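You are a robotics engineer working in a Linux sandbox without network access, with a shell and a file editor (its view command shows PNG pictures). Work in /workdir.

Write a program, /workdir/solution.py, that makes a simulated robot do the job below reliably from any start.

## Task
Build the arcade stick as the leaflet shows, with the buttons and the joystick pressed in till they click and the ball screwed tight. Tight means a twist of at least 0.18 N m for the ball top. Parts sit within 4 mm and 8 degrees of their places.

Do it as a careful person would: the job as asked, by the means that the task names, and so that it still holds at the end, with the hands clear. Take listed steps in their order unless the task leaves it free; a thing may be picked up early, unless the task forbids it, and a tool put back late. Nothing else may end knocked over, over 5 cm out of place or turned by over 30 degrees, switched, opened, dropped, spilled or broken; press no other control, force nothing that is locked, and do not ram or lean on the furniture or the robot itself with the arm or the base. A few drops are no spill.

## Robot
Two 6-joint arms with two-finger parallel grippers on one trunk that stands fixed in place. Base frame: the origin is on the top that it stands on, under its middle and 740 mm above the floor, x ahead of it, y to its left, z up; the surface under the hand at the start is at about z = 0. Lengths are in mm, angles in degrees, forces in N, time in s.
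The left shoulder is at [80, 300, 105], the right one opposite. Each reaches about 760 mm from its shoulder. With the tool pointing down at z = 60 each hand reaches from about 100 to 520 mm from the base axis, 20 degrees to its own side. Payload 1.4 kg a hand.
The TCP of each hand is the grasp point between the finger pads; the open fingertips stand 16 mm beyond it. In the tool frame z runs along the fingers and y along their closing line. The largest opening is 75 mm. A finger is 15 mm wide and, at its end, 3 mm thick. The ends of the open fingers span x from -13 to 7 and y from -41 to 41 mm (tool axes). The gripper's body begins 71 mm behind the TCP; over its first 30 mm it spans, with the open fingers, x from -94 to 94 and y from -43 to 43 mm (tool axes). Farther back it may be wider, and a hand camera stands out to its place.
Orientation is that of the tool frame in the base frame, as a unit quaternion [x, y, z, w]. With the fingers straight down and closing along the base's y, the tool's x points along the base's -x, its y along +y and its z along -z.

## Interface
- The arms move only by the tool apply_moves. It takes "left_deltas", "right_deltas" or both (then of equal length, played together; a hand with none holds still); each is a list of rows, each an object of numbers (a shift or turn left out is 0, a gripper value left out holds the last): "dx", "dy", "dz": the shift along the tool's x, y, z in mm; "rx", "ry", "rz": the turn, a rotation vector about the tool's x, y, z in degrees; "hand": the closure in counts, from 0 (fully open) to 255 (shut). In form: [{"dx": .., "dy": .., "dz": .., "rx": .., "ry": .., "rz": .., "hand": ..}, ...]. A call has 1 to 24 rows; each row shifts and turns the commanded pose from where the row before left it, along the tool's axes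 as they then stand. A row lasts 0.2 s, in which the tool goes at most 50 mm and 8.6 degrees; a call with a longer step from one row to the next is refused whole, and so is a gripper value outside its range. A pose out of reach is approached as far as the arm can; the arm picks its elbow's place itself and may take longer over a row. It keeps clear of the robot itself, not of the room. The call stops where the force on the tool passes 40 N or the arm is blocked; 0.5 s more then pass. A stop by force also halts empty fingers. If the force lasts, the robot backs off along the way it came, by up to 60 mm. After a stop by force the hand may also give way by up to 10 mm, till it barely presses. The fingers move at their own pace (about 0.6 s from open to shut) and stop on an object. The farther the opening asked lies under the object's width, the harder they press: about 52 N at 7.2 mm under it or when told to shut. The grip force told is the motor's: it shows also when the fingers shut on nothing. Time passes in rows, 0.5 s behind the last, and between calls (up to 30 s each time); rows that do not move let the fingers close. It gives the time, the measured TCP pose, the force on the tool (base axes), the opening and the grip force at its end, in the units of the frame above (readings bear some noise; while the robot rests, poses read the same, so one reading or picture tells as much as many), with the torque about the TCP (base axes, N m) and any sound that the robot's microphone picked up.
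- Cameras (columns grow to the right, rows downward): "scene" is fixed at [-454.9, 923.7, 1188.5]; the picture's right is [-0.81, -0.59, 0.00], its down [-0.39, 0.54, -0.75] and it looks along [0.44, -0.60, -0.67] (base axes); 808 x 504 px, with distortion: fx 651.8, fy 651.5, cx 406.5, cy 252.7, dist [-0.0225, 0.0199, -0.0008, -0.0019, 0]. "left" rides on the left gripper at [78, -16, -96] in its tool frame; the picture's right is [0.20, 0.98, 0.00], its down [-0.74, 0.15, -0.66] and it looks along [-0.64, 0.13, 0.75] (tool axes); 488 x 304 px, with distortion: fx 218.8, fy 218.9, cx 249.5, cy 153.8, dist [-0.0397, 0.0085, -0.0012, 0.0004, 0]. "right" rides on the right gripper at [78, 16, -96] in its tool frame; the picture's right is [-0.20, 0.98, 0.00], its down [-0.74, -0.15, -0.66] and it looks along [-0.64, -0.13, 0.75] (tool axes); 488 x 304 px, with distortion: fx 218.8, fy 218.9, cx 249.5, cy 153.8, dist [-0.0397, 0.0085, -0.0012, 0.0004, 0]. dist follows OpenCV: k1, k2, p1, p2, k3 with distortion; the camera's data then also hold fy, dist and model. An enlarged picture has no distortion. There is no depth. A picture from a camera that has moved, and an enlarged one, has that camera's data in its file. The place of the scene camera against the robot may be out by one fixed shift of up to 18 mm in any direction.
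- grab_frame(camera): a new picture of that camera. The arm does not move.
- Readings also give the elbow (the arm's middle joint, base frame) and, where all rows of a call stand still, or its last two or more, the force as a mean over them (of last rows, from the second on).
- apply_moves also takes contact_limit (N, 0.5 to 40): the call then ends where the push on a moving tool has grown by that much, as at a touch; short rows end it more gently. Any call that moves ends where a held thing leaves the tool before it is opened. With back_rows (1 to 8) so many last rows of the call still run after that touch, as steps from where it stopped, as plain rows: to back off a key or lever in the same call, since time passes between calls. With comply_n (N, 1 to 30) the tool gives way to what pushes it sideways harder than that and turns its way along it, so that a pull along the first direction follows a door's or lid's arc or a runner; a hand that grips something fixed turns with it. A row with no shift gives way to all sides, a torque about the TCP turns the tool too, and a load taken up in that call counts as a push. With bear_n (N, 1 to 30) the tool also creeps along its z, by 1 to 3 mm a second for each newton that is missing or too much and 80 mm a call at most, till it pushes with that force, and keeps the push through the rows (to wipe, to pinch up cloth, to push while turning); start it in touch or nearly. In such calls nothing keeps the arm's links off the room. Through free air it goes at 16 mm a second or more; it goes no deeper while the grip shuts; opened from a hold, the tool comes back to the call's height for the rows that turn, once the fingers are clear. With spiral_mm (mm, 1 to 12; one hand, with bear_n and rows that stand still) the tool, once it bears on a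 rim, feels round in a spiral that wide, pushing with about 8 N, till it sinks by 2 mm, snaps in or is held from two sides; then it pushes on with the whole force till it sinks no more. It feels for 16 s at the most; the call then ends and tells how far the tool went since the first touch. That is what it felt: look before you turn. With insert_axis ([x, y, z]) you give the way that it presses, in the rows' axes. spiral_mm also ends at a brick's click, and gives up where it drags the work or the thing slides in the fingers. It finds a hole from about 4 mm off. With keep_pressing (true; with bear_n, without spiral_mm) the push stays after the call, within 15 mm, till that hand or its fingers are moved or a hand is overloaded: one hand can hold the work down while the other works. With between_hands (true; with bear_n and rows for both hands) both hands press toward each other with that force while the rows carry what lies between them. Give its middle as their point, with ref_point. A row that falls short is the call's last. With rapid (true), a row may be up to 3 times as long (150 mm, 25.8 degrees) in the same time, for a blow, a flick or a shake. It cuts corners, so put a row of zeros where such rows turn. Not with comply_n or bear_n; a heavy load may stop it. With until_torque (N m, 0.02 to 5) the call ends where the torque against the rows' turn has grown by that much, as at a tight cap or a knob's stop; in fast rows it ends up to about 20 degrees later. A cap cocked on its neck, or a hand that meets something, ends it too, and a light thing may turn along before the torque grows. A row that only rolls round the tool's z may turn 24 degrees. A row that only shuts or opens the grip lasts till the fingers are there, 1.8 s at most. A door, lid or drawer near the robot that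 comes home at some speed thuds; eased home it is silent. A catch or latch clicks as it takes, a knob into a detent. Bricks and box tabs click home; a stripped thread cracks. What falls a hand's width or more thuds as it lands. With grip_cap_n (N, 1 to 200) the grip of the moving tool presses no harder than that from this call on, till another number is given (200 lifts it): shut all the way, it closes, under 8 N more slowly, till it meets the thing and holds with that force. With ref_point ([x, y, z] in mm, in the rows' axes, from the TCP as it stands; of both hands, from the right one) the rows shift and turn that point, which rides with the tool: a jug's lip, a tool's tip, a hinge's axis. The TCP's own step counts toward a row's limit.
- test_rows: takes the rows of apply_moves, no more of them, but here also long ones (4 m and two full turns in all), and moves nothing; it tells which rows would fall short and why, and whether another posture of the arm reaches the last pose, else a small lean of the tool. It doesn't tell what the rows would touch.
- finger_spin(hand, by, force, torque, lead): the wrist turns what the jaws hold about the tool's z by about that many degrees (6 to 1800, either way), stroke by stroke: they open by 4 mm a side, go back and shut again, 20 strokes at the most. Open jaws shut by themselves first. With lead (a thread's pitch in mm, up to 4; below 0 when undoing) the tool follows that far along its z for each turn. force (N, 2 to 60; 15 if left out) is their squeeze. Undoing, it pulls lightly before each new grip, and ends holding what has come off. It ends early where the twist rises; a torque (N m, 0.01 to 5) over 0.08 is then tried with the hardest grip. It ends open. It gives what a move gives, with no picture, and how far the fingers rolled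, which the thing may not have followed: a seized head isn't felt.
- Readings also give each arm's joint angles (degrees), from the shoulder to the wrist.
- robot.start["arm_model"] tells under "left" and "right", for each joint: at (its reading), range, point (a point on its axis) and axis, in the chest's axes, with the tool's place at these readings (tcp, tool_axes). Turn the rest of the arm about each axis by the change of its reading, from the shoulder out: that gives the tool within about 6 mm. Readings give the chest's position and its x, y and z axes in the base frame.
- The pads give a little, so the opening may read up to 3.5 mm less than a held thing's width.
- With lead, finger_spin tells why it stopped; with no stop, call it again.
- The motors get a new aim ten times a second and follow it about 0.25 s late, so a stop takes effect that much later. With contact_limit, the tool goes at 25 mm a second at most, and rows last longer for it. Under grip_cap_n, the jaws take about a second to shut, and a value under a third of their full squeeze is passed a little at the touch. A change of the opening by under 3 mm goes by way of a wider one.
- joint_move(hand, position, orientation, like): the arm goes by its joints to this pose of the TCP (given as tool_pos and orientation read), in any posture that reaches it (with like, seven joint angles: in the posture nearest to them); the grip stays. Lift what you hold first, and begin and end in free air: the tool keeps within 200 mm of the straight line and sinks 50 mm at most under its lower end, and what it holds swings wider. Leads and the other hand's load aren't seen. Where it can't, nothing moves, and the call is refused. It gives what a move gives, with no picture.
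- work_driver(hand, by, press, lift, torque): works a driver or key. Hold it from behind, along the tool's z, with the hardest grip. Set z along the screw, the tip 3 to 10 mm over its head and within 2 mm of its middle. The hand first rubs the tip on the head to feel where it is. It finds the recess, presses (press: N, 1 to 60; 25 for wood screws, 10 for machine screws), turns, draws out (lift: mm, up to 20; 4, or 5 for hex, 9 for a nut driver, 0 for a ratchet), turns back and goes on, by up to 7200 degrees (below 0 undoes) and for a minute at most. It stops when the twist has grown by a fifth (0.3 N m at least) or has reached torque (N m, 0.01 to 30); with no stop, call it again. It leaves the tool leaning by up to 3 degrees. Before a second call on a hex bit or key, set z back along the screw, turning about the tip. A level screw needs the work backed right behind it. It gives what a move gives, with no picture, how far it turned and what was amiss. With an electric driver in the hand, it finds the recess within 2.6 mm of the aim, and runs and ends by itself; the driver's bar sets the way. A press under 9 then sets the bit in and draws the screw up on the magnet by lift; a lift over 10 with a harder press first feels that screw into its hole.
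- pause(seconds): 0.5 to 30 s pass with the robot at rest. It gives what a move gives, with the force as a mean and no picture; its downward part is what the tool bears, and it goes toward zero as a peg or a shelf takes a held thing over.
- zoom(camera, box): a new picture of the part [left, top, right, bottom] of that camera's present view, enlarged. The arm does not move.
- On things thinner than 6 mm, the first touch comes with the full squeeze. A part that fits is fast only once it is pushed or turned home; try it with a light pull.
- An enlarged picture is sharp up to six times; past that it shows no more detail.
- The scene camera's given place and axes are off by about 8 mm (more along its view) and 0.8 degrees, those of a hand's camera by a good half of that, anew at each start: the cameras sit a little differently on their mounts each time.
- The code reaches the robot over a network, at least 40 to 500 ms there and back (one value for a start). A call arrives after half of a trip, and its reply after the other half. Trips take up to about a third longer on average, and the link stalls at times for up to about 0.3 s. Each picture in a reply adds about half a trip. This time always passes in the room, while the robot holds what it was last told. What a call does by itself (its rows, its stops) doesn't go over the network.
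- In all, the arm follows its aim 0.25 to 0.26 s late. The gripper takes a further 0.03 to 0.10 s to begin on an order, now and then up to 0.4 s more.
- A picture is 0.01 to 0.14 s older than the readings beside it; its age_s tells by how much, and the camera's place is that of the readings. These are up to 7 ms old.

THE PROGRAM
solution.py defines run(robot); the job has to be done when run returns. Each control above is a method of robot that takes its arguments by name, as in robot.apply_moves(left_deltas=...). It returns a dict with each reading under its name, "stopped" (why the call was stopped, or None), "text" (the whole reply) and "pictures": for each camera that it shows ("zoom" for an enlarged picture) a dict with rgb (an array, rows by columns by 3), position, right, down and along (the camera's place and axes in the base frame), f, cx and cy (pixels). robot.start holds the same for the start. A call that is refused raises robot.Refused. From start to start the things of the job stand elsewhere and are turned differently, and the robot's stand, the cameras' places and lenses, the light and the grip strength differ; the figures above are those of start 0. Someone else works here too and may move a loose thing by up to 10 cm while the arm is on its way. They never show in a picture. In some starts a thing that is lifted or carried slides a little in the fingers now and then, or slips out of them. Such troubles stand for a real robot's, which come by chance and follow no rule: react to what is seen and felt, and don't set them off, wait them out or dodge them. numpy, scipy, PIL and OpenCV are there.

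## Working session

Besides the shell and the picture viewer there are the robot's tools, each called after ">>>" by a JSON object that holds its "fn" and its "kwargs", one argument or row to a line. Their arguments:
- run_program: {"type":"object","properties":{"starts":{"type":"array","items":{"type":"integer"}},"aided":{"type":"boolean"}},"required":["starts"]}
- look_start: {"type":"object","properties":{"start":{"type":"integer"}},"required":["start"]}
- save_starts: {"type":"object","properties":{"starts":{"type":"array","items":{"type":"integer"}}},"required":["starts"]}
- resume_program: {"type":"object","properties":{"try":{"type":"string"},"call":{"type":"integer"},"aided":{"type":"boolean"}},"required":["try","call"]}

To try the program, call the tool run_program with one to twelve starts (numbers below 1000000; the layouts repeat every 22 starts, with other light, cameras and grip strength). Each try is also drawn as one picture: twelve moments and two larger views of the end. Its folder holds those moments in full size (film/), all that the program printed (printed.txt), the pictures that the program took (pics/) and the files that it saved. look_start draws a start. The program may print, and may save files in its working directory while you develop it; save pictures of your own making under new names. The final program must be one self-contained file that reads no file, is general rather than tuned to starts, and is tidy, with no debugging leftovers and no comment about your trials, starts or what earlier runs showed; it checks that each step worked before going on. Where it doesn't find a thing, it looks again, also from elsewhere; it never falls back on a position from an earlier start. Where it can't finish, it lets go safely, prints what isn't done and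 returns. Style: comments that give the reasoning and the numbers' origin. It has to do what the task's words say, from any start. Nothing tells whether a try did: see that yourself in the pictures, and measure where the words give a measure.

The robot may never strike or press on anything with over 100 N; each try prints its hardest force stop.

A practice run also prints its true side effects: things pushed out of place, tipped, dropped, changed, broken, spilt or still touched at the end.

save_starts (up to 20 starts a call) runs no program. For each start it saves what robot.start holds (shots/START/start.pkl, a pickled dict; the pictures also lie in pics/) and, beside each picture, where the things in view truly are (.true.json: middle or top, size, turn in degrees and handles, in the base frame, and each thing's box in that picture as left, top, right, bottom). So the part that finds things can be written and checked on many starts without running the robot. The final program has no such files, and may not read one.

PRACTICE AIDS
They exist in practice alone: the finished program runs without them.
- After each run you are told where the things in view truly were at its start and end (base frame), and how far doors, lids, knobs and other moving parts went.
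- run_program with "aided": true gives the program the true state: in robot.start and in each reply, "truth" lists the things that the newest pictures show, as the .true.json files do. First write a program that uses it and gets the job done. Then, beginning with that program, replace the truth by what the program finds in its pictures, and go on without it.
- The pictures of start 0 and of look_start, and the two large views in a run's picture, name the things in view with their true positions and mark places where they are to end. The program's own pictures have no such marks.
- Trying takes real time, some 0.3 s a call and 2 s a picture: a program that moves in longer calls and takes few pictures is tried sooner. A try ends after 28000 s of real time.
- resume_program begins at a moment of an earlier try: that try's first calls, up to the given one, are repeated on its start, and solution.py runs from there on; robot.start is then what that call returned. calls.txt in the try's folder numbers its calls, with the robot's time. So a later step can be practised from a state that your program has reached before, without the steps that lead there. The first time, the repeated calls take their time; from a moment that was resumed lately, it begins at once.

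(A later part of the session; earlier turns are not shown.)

>>> {"fn": "run_program", "kwargs": {
  "starts": [178,179,180,181,182,183,184,187,188,189,194,195],
  "aided": true
}}

```text
start 178: the program ran to its end; ended at 1014 s after 533 calls; force stops 0; side effects: none; picture: runs/032_start178/film.png
truly, at the start (base frame, mm): arcade stick case middle [345.0, 23.0, 26.0], turned -91.0 degrees; dust washer middle [447.0, 206.0, 15.0], turned -79.0 degrees; shaft sleeve middle [217.0, 305.0, 16.0], turned 28.0 degrees; joystick unit middle [482.0, 98.0, 37.0], turned 171.0 degrees; ball top middle [121.0, 115.0, 16.0], turned -174.0 degrees; red arcade button middle [146.0, -195.0, 15.0], turned 40.0 degrees; yellow arcade button middle [210.0, -147.0, 15.0], turned -50.0 degrees; green arcade button middle [411.0, -276.0, 15.0], turned 156.0 degrees; blue arcade button middle [487.0, 22.0, 15.0], turned 164.0 degrees; green arcade button middle [377.0, -350.0, 15.0], turned 3.0 degrees; blue arcade button middle [487.0, -212.0, 15.0], turned -148.0 degrees; red arcade button middle [319.0, -286.0, 15.0], turned -112.0 degrees; yellow arcade button middle [301.0, -179.0, 15.0], turned -166.0 degrees; small orange button middle [194.0, 226.0, 15.0], turned 58.0 degrees; boot stick middle [367.0, 369.0, 29.0], turned -90.0 degrees; memory module middle [367.0, 405.0, 28.0], turned -90.0 degrees
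truly, at the end (base frame, mm): arcade stick case middle [345.0, 23.0, 26.0], turned -91.0 degrees; dust washer middle [336.0, 111.0, 55.0], turned 163.0 degrees; shaft sleeve middle [336.0, 111.0, 72.0], turned -102.0 degrees; joystick unit middle [336.0, 111.0, 61.0], turned -91.0 degrees; ball top middle [336.0, 111.0, 103.0], turned 137.0 degrees; red arcade button middle [308.0, -45.0, 45.0], turned 77.0 degrees; yellow arcade button middle [295.0, -87.0, 45.0], turned -34.0 degrees; green arcade button middle [297.0, 39.0, 45.0], turned -62.0 degrees; blue arcade button middle [308.0, -3.0, 45.0], turned 148.0 degrees; green arcade button middle [352.0, -46.0, 45.0], turned 122.0 degrees; blue arcade button middle [339.0, -88.0, 45.0], turned 167.0 degrees; red arcade button middle [341.0, 38.0, 45.0], turned 37.0 degrees; yellow arcade button middle [352.0, -4.0, 45.0], turned -17.0 degrees; small orange button middle [404.0, -5.0, 45.0], turned -107.0 degrees; small purple button middle [404.0, -47.0, 45.0], turned -60.0 degrees; sound card middle [237.0, 416.0, 38.0], turned -90.0 degrees
The purple button: the fingers closed to 0.0 mm.
The arcade stick is built.
cpu 49

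start 179: the program ran to its end; ended at 1116 s after 601 calls; force stops 0; side effects: none; picture: runs/032_start179/film.png
truly, at the start (base frame, mm): arcade stick case middle [349.0, -82.0, 26.0], turned 178.0 degrees; dust washer middle [332.0, 93.0, 15.0], turned -95.0 degrees; shaft sleeve middle [303.0, 169.0, 16.0], turned 73.0 degrees; joystick unit middle [192.0, 202.0, 37.0], turned 4.0 degrees; ball top middle [396.0, 102.0, 16.0], turned -68.0 degrees; yellow arcade button middle [222.0, 89.0, 15.0], turned 7.0 degrees; green arcade button middle [536.0, -329.0, 15.0], turned -18.0 degrees; blue arcade button middle [385.0, -392.0, 15.0], turned -173.0 degrees; green arcade button middle [147.0, -116.0, 15.0], turned 84.0 degrees; blue arcade button middle [376.0, -265.0, 15.0], turned -5.0 degrees; red arcade button middle [138.0, -229.0, 15.0], turned -17.0 degrees; yellow arcade button middle [211.0, -220.0, 15.0], turned -127.0 degrees; small orange button middle [402.0, 224.0, 15.0], turned -129.0 degrees; small purple button middle [295.0, 231.0, 15.0], turned 46.0 degrees; boot stick middle [367.0, 319.0, 29.0], turned -90.0 degrees; memory module middle [367.0, 355.0, 28.0], turned -90.0 degrees
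truly, at the end (base frame, mm): arcade stick case middle [349.0, -82.0, 26.0], turned 178.0 degrees; dust washer middle [437.0, -75.0, 55.0], turned -148.0 degrees; shaft sleeve middle [438.0, -75.0, 72.0], turned -90.0 degrees; joystick unit middle [437.0, -75.0, 61.0], turned -1.0 degrees; ball top middle [437.0, -75.0, 103.0], turned 3.0 degrees; red arcade button middle [364.0, -79.0, 45.0], turned 168.0 degrees; yellow arcade button middle [240.0, -30.0, 45.0], turned -115.0 degrees; green arcade button middle [366.0, -35.0, 45.0], turned 25.0 degrees; blue arcade button middle [323.0, -45.0, 45.0], turned 125.0 degrees; green arcade button middle [280.0, -88.0, 45.0], turned -79.0 degrees; blue arcade button middle [238.0, -74.0, 45.0], turned 104.0 degrees; red arcade button middle [281.0, -44.0, 45.0], turned -48.0 degrees; yellow arcade button middle [322.0, -89.0, 45.0], turned -61.0 degrees; small orange button middle [320.0, -141.0, 45.0], turned -138.0 degrees; small purple button middle [278.0, -140.0, 45.0], turned 96.0 degrees; sound card middle [237.0, 366.0, 38.0], turned -90.0 degrees
The purple button: joint_move was refused: it found no way there; nothing moved.
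The green button: the right arm was stopped: stopped in row 10 (right hand): the held thing left the tool; the
The joystick: the case does not show.
The arcade stick is built.
cpu 55

start 180: the program ran to its end; ended at 1177 s after 641 calls; force stops 0; side effects: none; picture: runs/032_start180/film.png
truly, at the start (base frame, mm): arcade stick case middle [218.0, -34.0, 26.0], turned -177.0 degrees; dust washer middle [338.0, 152.0, 15.0], turned -88.0 degrees; shaft sleeve middle [90.0, 167.0, 16.0], turned 161.0 degrees; joystick unit middle [222.0, 141.0, 37.0], turned -30.0 degrees; ball top middle [309.0, 208.0, 16.0], turned 89.0 degrees; red arcade button middle [450.0, -188.0, 15.0], turned 3.0 degrees; yellow arcade button middle [194.0, -353.0, 15.0], turned 78.0 degrees; green arcade button middle [413.0, -303.0, 15.0], turned -9.0 degrees; blue arcade button middle [484.0, -43.0, 15.0], turned -65.0 degrees; blue arcade button middle [191.0, -271.0, 15.0], turned -58.0 degrees; red arcade button middle [255.0, -229.0, 15.0], turned -108.0 degrees; yellow arcade button middle [581.0, -355.0, 15.0], turned -123.0 degrees; small orange button middle [483.0, 14.0, 15.0], turned -77.0 degrees; small purple button middle [439.0, 157.0, 15.0], turned -143.0 degrees; boot stick middle [367.0, 319.0, 29.0], turned -90.0 degrees; memory module middle [367.0, 355.0, 28.0], turned -90.0 degrees
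truly, at the end (base frame, mm): arcade stick case middle [218.0, -34.0, 26.0], turned -177.0 degrees; dust washer middle [306.0, -19.0, 55.0], turned 66.0 degrees; shaft sleeve middle [305.0, -20.0, 72.0], turned -76.0 degrees; joystick unit middle [306.0, -20.0, 61.0], turned 93.0 degrees; ball top middle [306.0, -20.0, 103.0], turned 179.0 degrees; red arcade button middle [148.0, -2.0, 45.0], turned -31.0 degrees; yellow arcade button middle [192.0, -43.0, 45.0], turned 105.0 degrees; green arcade button middle [231.0, 15.0, 45.0], turned 100.0 degrees; blue arcade button middle [190.0, 0.0, 45.0], turned 141.0 degrees; green arcade button middle [150.0, -46.0, 45.0], turned -47.0 degrees; blue arcade button middle [107.0, -36.0, 45.0], turned 13.0 degrees; red arcade button middle [233.0, -29.0, 45.0], turned -59.0 degrees; yellow arcade button middle [105.0, 8.0, 45.0], turned -37.0 degrees; small orange button middle [195.0, -95.0, 45.0], turned -119.0 degrees; small purple button middle [153.0, -98.0, 45.0], turned -33.0 degrees; sound card middle [237.0, 366.0, 38.0], turned -90.0 degrees
The arcade stick is built.
cpu 61

start 181: the program ran to its end; ended at 877 s after 460 calls; force stops 0; side effects: none; picture: runs/032_start181/film.png
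truly, at the start (base frame, mm): arcade stick case middle [322.0, -38.0, 26.0], turned -84.0 degrees; dust washer middle [376.0, 183.0, 15.0], turned -81.0 degrees; shaft sleeve middle [455.0, -62.0, 16.0], turned 1.0 degrees; joystick unit middle [220.0, 252.0, 37.0], turned -140.0 degrees; ball top middle [239.0, 165.0, 16.0], turned 102.0 degrees; red arcade button middle [376.0, -352.0, 15.0], turned -45.0 degrees; yellow arcade button middle [466.0, -155.0, 15.0], turned -46.0 degrees; green arcade button middle [277.0, -348.0, 15.0], turned -149.0 degrees; blue arcade button middle [439.0, -227.0, 15.0], turned -87.0 degrees; green arcade button middle [464.0, -331.0, 15.0], turned 50.0 degrees; blue arcade button middle [122.0, -7.0, 15.0], turned 50.0 degrees; red arcade button middle [173.0, -206.0, 15.0], turned -31.0 degrees; yellow arcade button middle [333.0, -231.0, 15.0], turned 41.0 degrees; small orange button middle [475.0, 121.0, 15.0], turned -164.0 degrees; small purple button middle [435.0, 202.0, 15.0], turned 2.0 degrees; boot stick middle [367.0, 319.0, 29.0], turned -90.0 degrees
truly, at the end (base frame, mm): arcade stick case middle [322.0, -38.0, 26.0], turned -84.0 degrees; dust washer middle [303.0, 48.0, 55.0], turned 8.0 degrees; shaft sleeve middle [303.0, 48.0, 72.0], turned 30.0 degrees; joystick unit middle [303.0, 48.0, 61.0], turned 97.0 degrees; ball top middle [303.0, 48.0, 103.0], turned 21.0 degrees; red arcade button middle [294.0, -110.0, 45.0], turned -1.0 degrees; yellow arcade button middle [286.0, -154.0, 45.0], turned 59.0 degrees; green arcade button middle [338.0, -106.0, 45.0], turned -68.0 degrees; blue arcade button middle [330.0, -149.0, 45.0], turned 2.0 degrees; green arcade button middle [273.0, -28.0,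 45.0], turned 140.0 degrees; blue arcade button middle [289.0, -69.0, 45.0], turned 26.0 degrees; red arcade button middle [317.0, -24.0, 45.0], turned 88.0 degrees; yellow arcade button middle [333.0, -64.0, 45.0], turned 56.0 degrees; small orange button middle [385.0, -59.0, 45.0], turned 22.0 degrees; small purple button middle [389.0, -100.0, 45.0], turned -22.0 degrees; sound card middle [237.0, 366.0, 38.0], turned -90.0 degrees
The arcade stick is built.
cpu 43

start 182: the program ran to its end; ended at 918 s after 470 calls; force stops 0; side effects: none; picture: runs/032_start182/film.png
truly, at the start (base frame, mm): arcade stick case middle [311.0, -255.0, 26.0], turned -96.0 degrees; dust washer middle [275.0, -17.0, 15.0], turned -96.0 degrees; shaft sleeve middle [121.0, -227.0, 16.0], turned 91.0 degrees; joystick unit middle [137.0, -86.0, 37.0], turned 2.0 degrees; ball top middle [501.0, 61.0, 16.0], turned -107.0 degrees; red arcade button middle [481.0, -287.0, 15.0], turned -45.0 degrees; yellow arcade button middle [171.0, -440.0, 15.0], turned 53.0 degrees; green arcade button middle [356.0, -532.0, 15.0], turned -110.0 degrees; blue arcade button middle [162.0, -300.0, 15.0], turned 89.0 degrees; green arcade button middle [316.0, -601.0, 15.0], turned 111.0 degrees; blue arcade button middle [456.0, -467.0, 15.0], turned -136.0 degrees; red arcade button middle [456.0, -395.0, 15.0], turned -112.0 degrees; yellow arcade button middle [151.0, -570.0, 15.0], turned 162.0 degrees; small orange button middle [455.0, -175.0, 15.0], turned -58.0 degrees; small purple button middle [360.0, 56.0, 15.0], turned -61.0 degrees; memory module middle [367.0, 195.0, 28.0], turned -90.0 degrees
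truly, at the end (base frame, mm): arcade stick case middle [311.0, -255.0, 26.0], turned -96.0 degrees; dust washer middle [310.0, -167.0, 55.0], turned -161.0 degrees; shaft sleeve middle [310.0, -166.0, 72.0], turned 3.0 degrees; joystick unit middle [310.0, -166.0, 61.0], turned -6.0 degrees; ball top middle [310.0, -166.0, 103.0], turned 169.0 degrees; red arcade button middle [268.0, -320.0, 45.0], turned 75.0 degrees; yellow arcade button middle [317.0, -283.0, 45.0], turned 108.0 degrees; green arcade button middle [312.0, -324.0, 45.0], turned -168.0 degrees; blue arcade button middle [273.0, -278.0, 45.0], turned 107.0 degrees; green arcade button middle [265.0, -235.0, 45.0], turned 74.0 degrees; blue arcade button middle [296.0, -365.0, 45.0], turned -4.0 degrees; red arcade button middle [309.0, -240.0, 45.0], turned -4.0 degrees; yellow arcade button middle [252.0, -360.0, 45.0], turned 142.0 degrees; small orange button middle [368.0, -288.0, 45.0], turned -3.0 degrees; small purple button middle [364.0, -330.0, 45.0], turned -6.0 degrees; mainboard test rig middle [330.0, 370.0, 26.0], turned -90.0 degrees
The arcade stick is built.
cpu 58

start 183: the program ran to its end; ended at 963 s after 533 calls; force stops 0; side effects: none; picture: runs/032_start183/film.png
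truly, at the start (base frame, mm): arcade stick case middle [328.0, -21.0, 26.0], turned -90.0 degrees; dust washer middle [315.0, 174.0, 15.0], turned -84.0 degrees; shaft sleeve middle [497.0, 129.0, 16.0], turned -50.0 degrees; joystick unit middle [81.0, 96.0, 37.0], turned 33.0 degrees; ball top middle [113.0, 2.0, 16.0], turned 121.0 degrees; red arcade button middle [356.0, -218.0, 15.0], turned -154.0 degrees; yellow arcade button middle [168.0, -208.0, 15.0], turned 46.0 degrees; green arcade button middle [496.0, -163.0, 15.0], turned 5.0 degrees; blue arcade button middle [430.0, -278.0, 15.0], turned -37.0 degrees; green arcade button middle [339.0, -318.0, 15.0], turned -12.0 degrees; blue arcade button middle [164.0, -87.0, 15.0], turned -26.0 degrees; red arcade button middle [396.0, -338.0, 15.0], turned -14.0 degrees; yellow arcade button middle [470.0, 40.0, 15.0], turned -70.0 degrees; small orange button middle [367.0, 221.0, 15.0], turned 178.0 degrees; small purple button middle [191.0, 152.0, 15.0], turned 166.0 degrees; boot stick middle [367.0, 319.0, 29.0], turned -90.0 degrees
truly, at the end (base frame, mm): arcade stick case middle [328.0, -21.0, 26.0], turned -90.0 degrees; dust washer middle [317.0, 67.0, 55.0], turned -57.0 degrees; shaft sleeve middle [317.0, 67.0, 72.0], turned 26.0 degrees; joystick unit middle [318.0, 67.0, 61.0], turned 90.0 degrees; ball top middle [318.0, 67.0, 103.0], turned 170.0 degrees; red arcade button middle [324.0, -6.0, 45.0], turned -161.0 degrees; yellow arcade button middle [336.0, -48.0, 45.0], turned 32.0 degrees; green arcade button middle [280.0, -7.0, 45.0], turned -2.0 degrees; blue arcade button middle [292.0, -48.0, 45.0], turned -29.0 degrees; green arcade button middle [337.0, -90.0, 45.0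], turned 79.0 degrees; blue arcade button middle [325.0, -132.0, 45.0], turned -78.0 degrees; red arcade button middle [293.0, -90.0, 45.0], turned 32.0 degrees; yellow arcade button middle [281.0, -133.0, 45.0], turned -100.0 degrees; small orange button middle [388.0, -48.0, 45.0], turned -144.0 degrees; small purple button middle [389.0, -90.0, 45.0], turned 168.0 degrees; sound card middle [237.0, 366.0, 38.0], turned -90.0 degrees
The arcade stick is built.
cpu 45

start 184: the program ran to its end; ended at 977 s after 475 calls; force stops 0; side effects: none; picture: runs/032_start184/film.png
truly, at the start (base frame, mm): arcade stick case middle [302.0, -241.0, 26.0], turned -108.0 degrees; dust washer middle [271.0, -21.0, 15.0], turned -106.0 degrees; shaft sleeve middle [329.0, -44.0, 16.0], turned -130.0 degrees; joystick unit middle [482.0, -147.0, 37.0], turned -167.0 degrees; ball top middle [171.0, 54.0, 16.0], turned 39.0 degrees; red arcade button middle [370.0, -615.0, 15.0], turned 106.0 degrees; yellow arcade button middle [391.0, -473.0, 15.0], turned -160.0 degrees; green arcade button middle [557.0, -538.0, 15.0], turned -58.0 degrees; blue arcade button middle [60.0, -472.0, 15.0], turned 24.0 degrees; green arcade button middle [153.0, -604.0, 15.0], turned 27.0 degrees; blue arcade button middle [473.0, -423.0, 15.0], turned -12.0 degrees; red arcade button middle [209.0, -438.0, 15.0], turned 177.0 degrees; yellow arcade button middle [382.0, -537.0, 15.0], turned -5.0 degrees; small orange button middle [449.0, -3.0, 15.0], turned 164.0 degrees; small purple button middle [379.0, 18.0, 15.0], turned 14.0 degrees; memory module middle [367.0, 195.0, 28.0], turned -90.0 degrees
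truly, at the end (base frame, mm): arcade stick case middle [302.0, -241.0, 26.0], turned -109.0 degrees; dust washer middle [320.0, -155.0, 55.0], turned -147.0 degrees; shaft sleeve middle [320.0, -155.0, 72.0], turned -123.0 degrees; joystick unit middle [320.0, -154.0, 61.0], turned 72.0 degrees; ball top middle [320.0, -154.0, 103.0], turned -13.0 degrees; red arcade button middle [246.0, -295.0, 45.0], turned 87.0 degrees; yellow arcade button middle [301.0, -269.0, 45.0], turned -163.0 degrees; green arcade button middle [288.0, -309.0, 45.0], turned -36.0 degrees; blue arcade button middle [263.0, -345.0, 45.0], turned 132.0 degrees; green arcade button middle [261.0, -212.0, 45.0], turned 32.0 degrees; blue arcade button middle [259.0, -255.0, 45.0], turned -59.0 degrees; red arcade button middle [303.0, -226.0, 45.0], turned -111.0 degrees; yellow arcade button middle [221.0, -331.0, 45.0], turned -37.0 degrees; small orange button middle [350.0, -286.0, 45.0], turned 16.0 degrees; small purple button middle [337.0, -326.0, 45.0], turned -140.0 degrees; mainboard test rig middle [330.0, 370.0, 26.0], turned -90.0 degrees
The green button: the fingers closed to 0.0 mm.
The arcade stick is built.
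cpu 45

start 187: the program ran to its end; ended at 1088 s after 529 calls; force stops 0; side effects: none; picture: runs/032_start187/film.png
truly, at the start (base frame, mm): arcade stick case middle [298.0, -147.0, 26.0], turned -178.0 degrees; dust washer middle [388.0, 10.0, 15.0], turned -104.0 degrees; shaft sleeve middle [467.0, 54.0, 16.0], turned -127.0 degrees; joystick unit middle [136.0, 47.0, 37.0], turned 176.0 degrees; ball top middle [510.0, 102.0, 16.0], turned 85.0 degrees; red arcade button middle [482.0, -76.0, 15.0], turned 51.0 degrees; yellow arcade button middle [475.0, -376.0, 15.0], turned -86.0 degrees; green arcade button middle [141.0, -387.0, 15.0], turned -127.0 degrees; blue arcade button middle [251.0, -330.0, 15.0], turned -175.0 degrees; green arcade button middle [443.0, -519.0, 15.0], turned -114.0 degrees; blue arcade button middle [363.0, -288.0, 15.0], turned 107.0 degrees; red arcade button middle [359.0, -516.0, 15.0], turned -158.0 degrees; yellow arcade button middle [216.0, -402.0, 15.0], turned 0.0 degrees; small orange button middle [347.0, 145.0, 15.0], turned -78.0 degrees; small purple button middle [259.0, 25.0, 15.0], turned -37.0 degrees; memory module middle [367.0, 295.0, 28.0], turned -90.0 degrees
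truly, at the end (base frame, mm): arcade stick case middle [298.0, -147.0, 26.0], turned -178.0 degrees; dust washer middle [385.0, -133.0, 55.0], turned -146.0 degrees; shaft sleeve middle [385.0, -134.0, 72.0], turned -143.0 degrees; joystick unit middle [385.0, -134.0, 61.0], turned 92.0 degrees; ball top middle [385.0, -134.0, 103.0], turned -1.0 degrees; red arcade button middle [227.0, -114.0, 45.0], turned -180.0 degrees; yellow arcade button middle [185.0, -104.0, 45.0], turned -122.0 degrees; green arcade button middle [311.0, -99.0, 45.0], turned 2.0 degrees; blue arcade button middle [187.0, -148.0, 45.0], turned -114.0 degrees; green arcade button middle [229.0, -158.0, 45.0], turned -143.0 degrees; blue arcade button middle [269.0, -112.0, 45.0], turned -176.0 degrees; red arcade button middle [313.0, -143.0, 45.0], turned -124.0 degrees; yellow arcade button middle [271.0, -156.0, 45.0], turned 84.0 degrees; small orange button middle [273.0, -208.0, 45.0], turned -150.0 degrees; small purple button middle [231.0, -210.0, 45.0], turned -29.0 degrees; sound card middle [237.0, 266.0, 38.0], turned -90.0 degrees
The arcade stick is built.
cpu 67

start 188: the program ran to its end; ended at 1040 s after 522 calls; force stops 0; side effects: none; picture: runs/032_start188/film.png
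truly, at the start (base frame, mm): arcade stick case middle [225.0, -13.0, 26.0], turned 165.0 degrees; joystick unit middle [317.0, 280.0, 37.0], turned -122.0 degrees; ball top middle [497.0, 310.0, 16.0], turned -61.0 degrees; red arcade button middle [255.0, -208.0, 15.0], turned -100.0 degrees; yellow arcade button middle [439.0, -314.0, 15.0], turned -138.0 degrees; green arcade button middle [162.0, -171.0, 15.0], turned -164.0 degrees; blue arcade button middle [370.0, -274.0, 15.0], turned -67.0 degrees; green arcade button middle [453.0, -70.0, 15.0], turned -46.0 degrees; blue arcade button middle [392.0, -200.0, 15.0], turned 150.0 degrees; red arcade button middle [469.0, 14.0, 15.0], turned -140.0 degrees; yellow arcade button middle [246.0, -278.0, 15.0], turned 73.0 degrees; small orange button middle [490.0, 153.0, 15.0], turned -62.0 degrees; small purple button middle [411.0, 142.0, 15.0], turned 173.0 degrees; boot stick middle [367.0, 369.0, 29.0], turned -90.0 degrees; memory module middle [367.0, 405.0, 28.0], turned -90.0 degrees; card holder middle [337.0, 415.0, 8.0], turned -90.0 degrees
truly, at the end (base frame, mm): arcade stick case middle [225.0, -13.0, 26.0], turned 165.0 degrees; dust washer middle [312.0, -27.0, 55.0], turned -163.0 degrees; shaft sleeve middle [313.0, -27.0, 72.0], turned 0.0 degrees; joystick unit middle [313.0, -27.0, 61.0], turned 75.0 degrees; ball top middle [313.0, -27.0, 103.0], turned -78.0 degrees; red arcade button middle [241.0, -13.0, 45.0], turned -64.0 degrees; yellow arcade button middle [131.0, 63.0, 45.0], turned -154.0 degrees; green arcade button middle [253.0, 29.0, 45.0], turned -30.0 degrees; blue arcade button middle [119.0, 20.0, 45.0], turned 39.0 degrees; green arcade button middle [157.0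, -3.0, 45.0], turned -153.0 degrees; blue arcade button middle [209.0, 29.0, 45.0], turned -106.0 degrees; red arcade button middle [168.0, 40.0, 45.0], turned -5.0 degrees; yellow arcade button middle [197.0, -14.0, 45.0], turned 131.0 degrees; small orange button middle [183.0, -64.0, 45.0], turned -108.0 degrees; small purple button middle [143.0, -53.0, 45.0], turned -20.0 degrees; sound card middle [237.0, 416.0, 38.0], turned -90.0 degrees
The purple button: the fingers closed to 0.0 mm.
The arcade stick is built.
cpu 56

start 189: the program ran to its end; ended at 845 s after 477 calls; force stops 0; side effects: none; picture: runs/032_start189/film.png
truly, at the start (base frame, mm): arcade stick case middle [342.0, -178.0, 26.0], turned -92.0 degrees; dust washer middle [348.0, 62.0, 15.0], turned -89.0 degrees; shaft sleeve middle [89.0, 39.0, 16.0], turned -55.0 degrees; joystick unit middle [196.0, -88.0, 37.0], turned 78.0 degrees; ball top middle [267.0, 48.0, 16.0], turned 43.0 degrees; red arcade button middle [360.0, -520.0, 15.0], turned 8.0 degrees; yellow arcade button middle [163.0, -178.0, 15.0], turned 127.0 degrees; green arcade button middle [170.0, -292.0, 15.0], turned 164.0 degrees; green arcade button middle [271.0, -480.0, 15.0], turned 7.0 degrees; blue arcade button middle [477.0, -200.0, 15.0], turned 119.0 degrees; red arcade button middle [499.0, -427.0, 15.0], turned 178.0 degrees; yellow arcade button middle [179.0, -443.0, 15.0], turned 109.0 degrees; small orange button middle [406.0, 49.0, 15.0], turned -94.0 degrees; small purple button middle [259.0, 150.0, 15.0], turned -135.0 degrees; memory module middle [367.0, 295.0, 28.0], turned -90.0 degrees; memory module middle [367.0, 255.0, 28.0], turned -90.0 degrees
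truly, at the end (base frame, mm): arcade stick case middle [342.0, -178.0, 26.0], turned -92.0 degrees; dust washer middle [335.0, -89.0, 55.0], turned -145.0 degrees; shaft sleeve middle [336.0, -90.0, 72.0], turned -86.0 degrees; joystick unit middle [336.0, -90.0, 61.0], turned -3.0 degrees; ball top middle [336.0, -90.0, 103.0], turned 1.0 degrees; red arcade button middle [339.0, -163.0, 45.0], turned 6.0 degrees; yellow arcade button middle [289.0, -287.0, 45.0], turned 123.0 degrees; green arcade button middle [295.0, -161.0, 45.0], turned -132.0 degrees; blue arcade button middle [333.0, -289.0, 45.0], turned 64.0 degrees; green arcade button middle [347.0, -247.0, 45.0], turned 41.0 degrees; blue arcade button middle [305.0, -203.0, 45.0], turned -126.0 degrees; red arcade button middle [303.0, -245.0, 45.0], turned -44.0 degrees; yellow arcade button middle [349.0, -205.0, 45.0], turned 174.0 degrees; small orange button middle [401.0, -207.0, 45.0], turned 126.0 degrees; small purple button middle [399.0, -249.0, 45.0], turned 42.0 degrees; sound card middle [237.0, 266.0, 38.0], turned -90.0 degrees
The arcade stick is built.
cpu 43

start 194: the program ran to its end; ended at 1098 s after 518 calls; force stops 0; side effects: none; picture: runs/032_start194/film.png
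truly, at the start (base frame, mm): arcade stick case middle [330.0, -440.0, 26.0], turned -90.0 degrees; dust washer middle [428.0, -225.0, 15.0], turned -92.0 degrees; shaft sleeve middle [499.0, -214.0, 16.0], turned -120.0 degrees; joystick unit middle [144.0, -137.0, 37.0], turned -8.0 degrees; ball top middle [167.0, -378.0, 16.0], turned -160.0 degrees; red arcade button middle [114.0, -556.0, 15.0], turned 162.0 degrees; yellow arcade button middle [190.0, -436.0, 15.0], turned -175.0 degrees; green arcade button middle [194.0, -791.0, 15.0], turned 138.0 degrees; blue arcade button middle [500.0, -724.0, 15.0], turned 96.0 degrees; green arcade button middle [479.0, -613.0, 15.0], turned -71.0 degrees; blue arcade button middle [102.0, -641.0, 15.0], turned 138.0 degrees; red arcade button middle [253.0, -627.0, 15.0], turned 24.0 degrees; yellow arcade button middle [343.0, -633.0, 15.0], turned 1.0 degrees; small orange button middle [457.0, -317.0, 15.0], turned 160.0 degrees; small purple button middle [461.0, -493.0, 15.0], turned -126.0 degrees; processor cooler middle [355.0, 335.0, 21.0], turned -90.0 degrees
truly, at the end (base frame, mm): arcade stick case middle [330.0, -440.0, 26.0], turned -90.0 degrees; dust washer middle [320.0, -352.0, 55.0], turned 177.0 degrees; shaft sleeve middle [320.0, -352.0, 72.0], turned -8.0 degrees; joystick unit middle [320.0, -352.0, 61.0], turned -90.0 degrees; ball top middle [320.0, -352.0, 103.0], turned -126.0 degrees; red arcade button middle [326.0, -425.0, 45.0], turned -139.0 degrees; yellow arcade button middle [338.0, -467.0, 45.0], turned -77.0 degrees; green arcade button middle [338.0, -509.0, 45.0], turned 146.0 degrees; blue arcade button middle [294.0, -467.0, 45.0], turned 125.0 degrees; green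 arcade button middle [282.0, -425.0, 45.0], turned -109.0 degrees; red arcade button middle [294.0, -509.0, 45.0], turned 69.0 degrees; small orange button middle [390.0, -467.0, 45.0], turned 146.0 degrees; small purple button middle [390.0, -509.0, 45.0], turned 174.0 degrees; processor cooler middle [355.0, 335.0, 21.0], turned -90.0 degrees; sound card middle [237.0, -34.0, 38.0], turned -90.0 degrees; network card middle [277.0, -34.0, 38.0], turned -90.0 degrees
The arcade stick is built.
cpu 45

start 195: the program ran to its end; ended at 887 s after 480 calls; force stops 0; side effects: none; picture: runs/032_start195/film.png
truly, at the start (base frame, mm): arcade stick case middle [331.0, -52.0, 26.0], turned -89.0 degrees; shaft sleeve middle [169.0, -37.0, 16.0], turned 162.0 degrees; joystick unit middle [104.0, 72.0, 37.0], turned -56.0 degrees; red arcade button middle [214.0, -322.0, 15.0], turned -15.0 degrees; yellow arcade button middle [111.0, -165.0, 15.0], turned -83.0 degrees; green arcade button middle [375.0, -311.0, 15.0], turned -117.0 degrees; blue arcade button middle [469.0, -28.0, 15.0], turned 61.0 degrees; green arcade button middle [302.0, -279.0, 15.0], turned 111.0 degrees; blue arcade button middle [466.0, -252.0, 15.0], turned 21.0 degrees; red arcade button middle [470.0, -157.0, 15.0], turned 43.0 degrees; yellow arcade button middle [111.0, -38.0, 15.0], turned 148.0 degrees; small orange button middle [203.0, -83.0, 15.0], turned 174.0 degrees; small purple button middle [576.0, 242.0, 15.0], turned 24.0 degrees; boot stick middle [367.0, 319.0, 29.0], turned -90.0 degrees; memory module middle [367.0, 355.0, 28.0], turned -90.0 degrees; memory module middle [367.0, 395.0, 28.0], turned -90.0 degrees
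truly, at the end (base frame, mm): arcade stick case middle [331.0, -52.0, 26.0], turned -89.0 degrees; dust washer middle [319.0, 37.0, 55.0], turned -49.0 degrees; shaft sleeve middle [319.0, 36.0, 72.0], turned -166.0 degrees; joystick unit middle [319.0, 36.0, 61.0], turned -88.0 degrees; ball top middle [319.0, 36.0, 103.0], turned -171.0 degrees; red arcade button middle [327.0, -37.0, 45.0], turned 145.0 degrees; yellow arcade button middle [340.0, -78.0, 45.0], turned -134.0 degrees; green arcade button middle [283.0, -38.0, 45.0], turned -108.0 degrees; blue arcade button middle [296.0, -79.0, 45.0], turned -94.0 degrees; green arcade button middle [341.0, -120.0, 45.0], turned 172.0 degrees; blue arcade button middle [330.0, -163.0, 45.0], turned 128.0 degrees; red arcade button middle [297.0, -121.0, 45.0], turned 157.0 degrees; yellow arcade button middle [286.0, -164.0, 45.0], turned 90.0 degrees; small orange button middle [392.0, -77.0, 45.0], turned -33.0 degrees; small purple button middle [393.0, -119.0, 45.0], turned -26.0 degrees; sound card middle [237.0, 366.0, 38.0], turned -90.0 degrees
The arcade stick is built.
cpu 45
```

```bash
cd /workdir && cp solution.py tmp/solution_dev_032.py && python3 dev/build.py && wc solution.py && grep -n -i -E "dev|note\(|checkpoint|truth|open\(|pickle|TODO|debug|start [0-9]|run [0-9]|trial|tried" solution.py | head -40; awk 'length>120' solution.py | wc -l; python3 -m pyflakes solution.py 2>&1 | head; cat dev/build.py
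```

```text
  2437  15353 122068 solution.py
915:    Before the calibration the camera's height is in doubt, so several are tried.
1661:QUARTER = 12   # so many of the yaws that are tried make a quarter turn
2032:# Where a blocked part is tried next, from the place that the picture gives.
2298:            for tried in (touched, landed):
2299:                chances[apart(NEARBY, tried) < play] *= 0.4
9
python3.13: No module named pyflakes
import glob,sys,base64
src='\n\n'.join(open(f).read().strip('\n')+'\n' for f in sorted(glob.glob('/workdir/src/[a-y]_*.py')))
if len(sys.argv)>1 and sys.argv[1]!='final':
    src+=open('/workdir/src/z_dev.py').read()
    ck=base64.b64encode(open(sys.argv[2],'rb').read()).decode() if len(sys.argv)>2 else ''
    src+='\nCHECKPOINT = base64.b64decode(%r)\n'%ck+open(sys.argv[1]).read()
else:
    src=''.join(l for l in src.splitlines(True) if not l.rstrip().endswith('# dev'))
open('/workdir/solution.py','w').write(src)
compile(src,'solution.py','exec')
```

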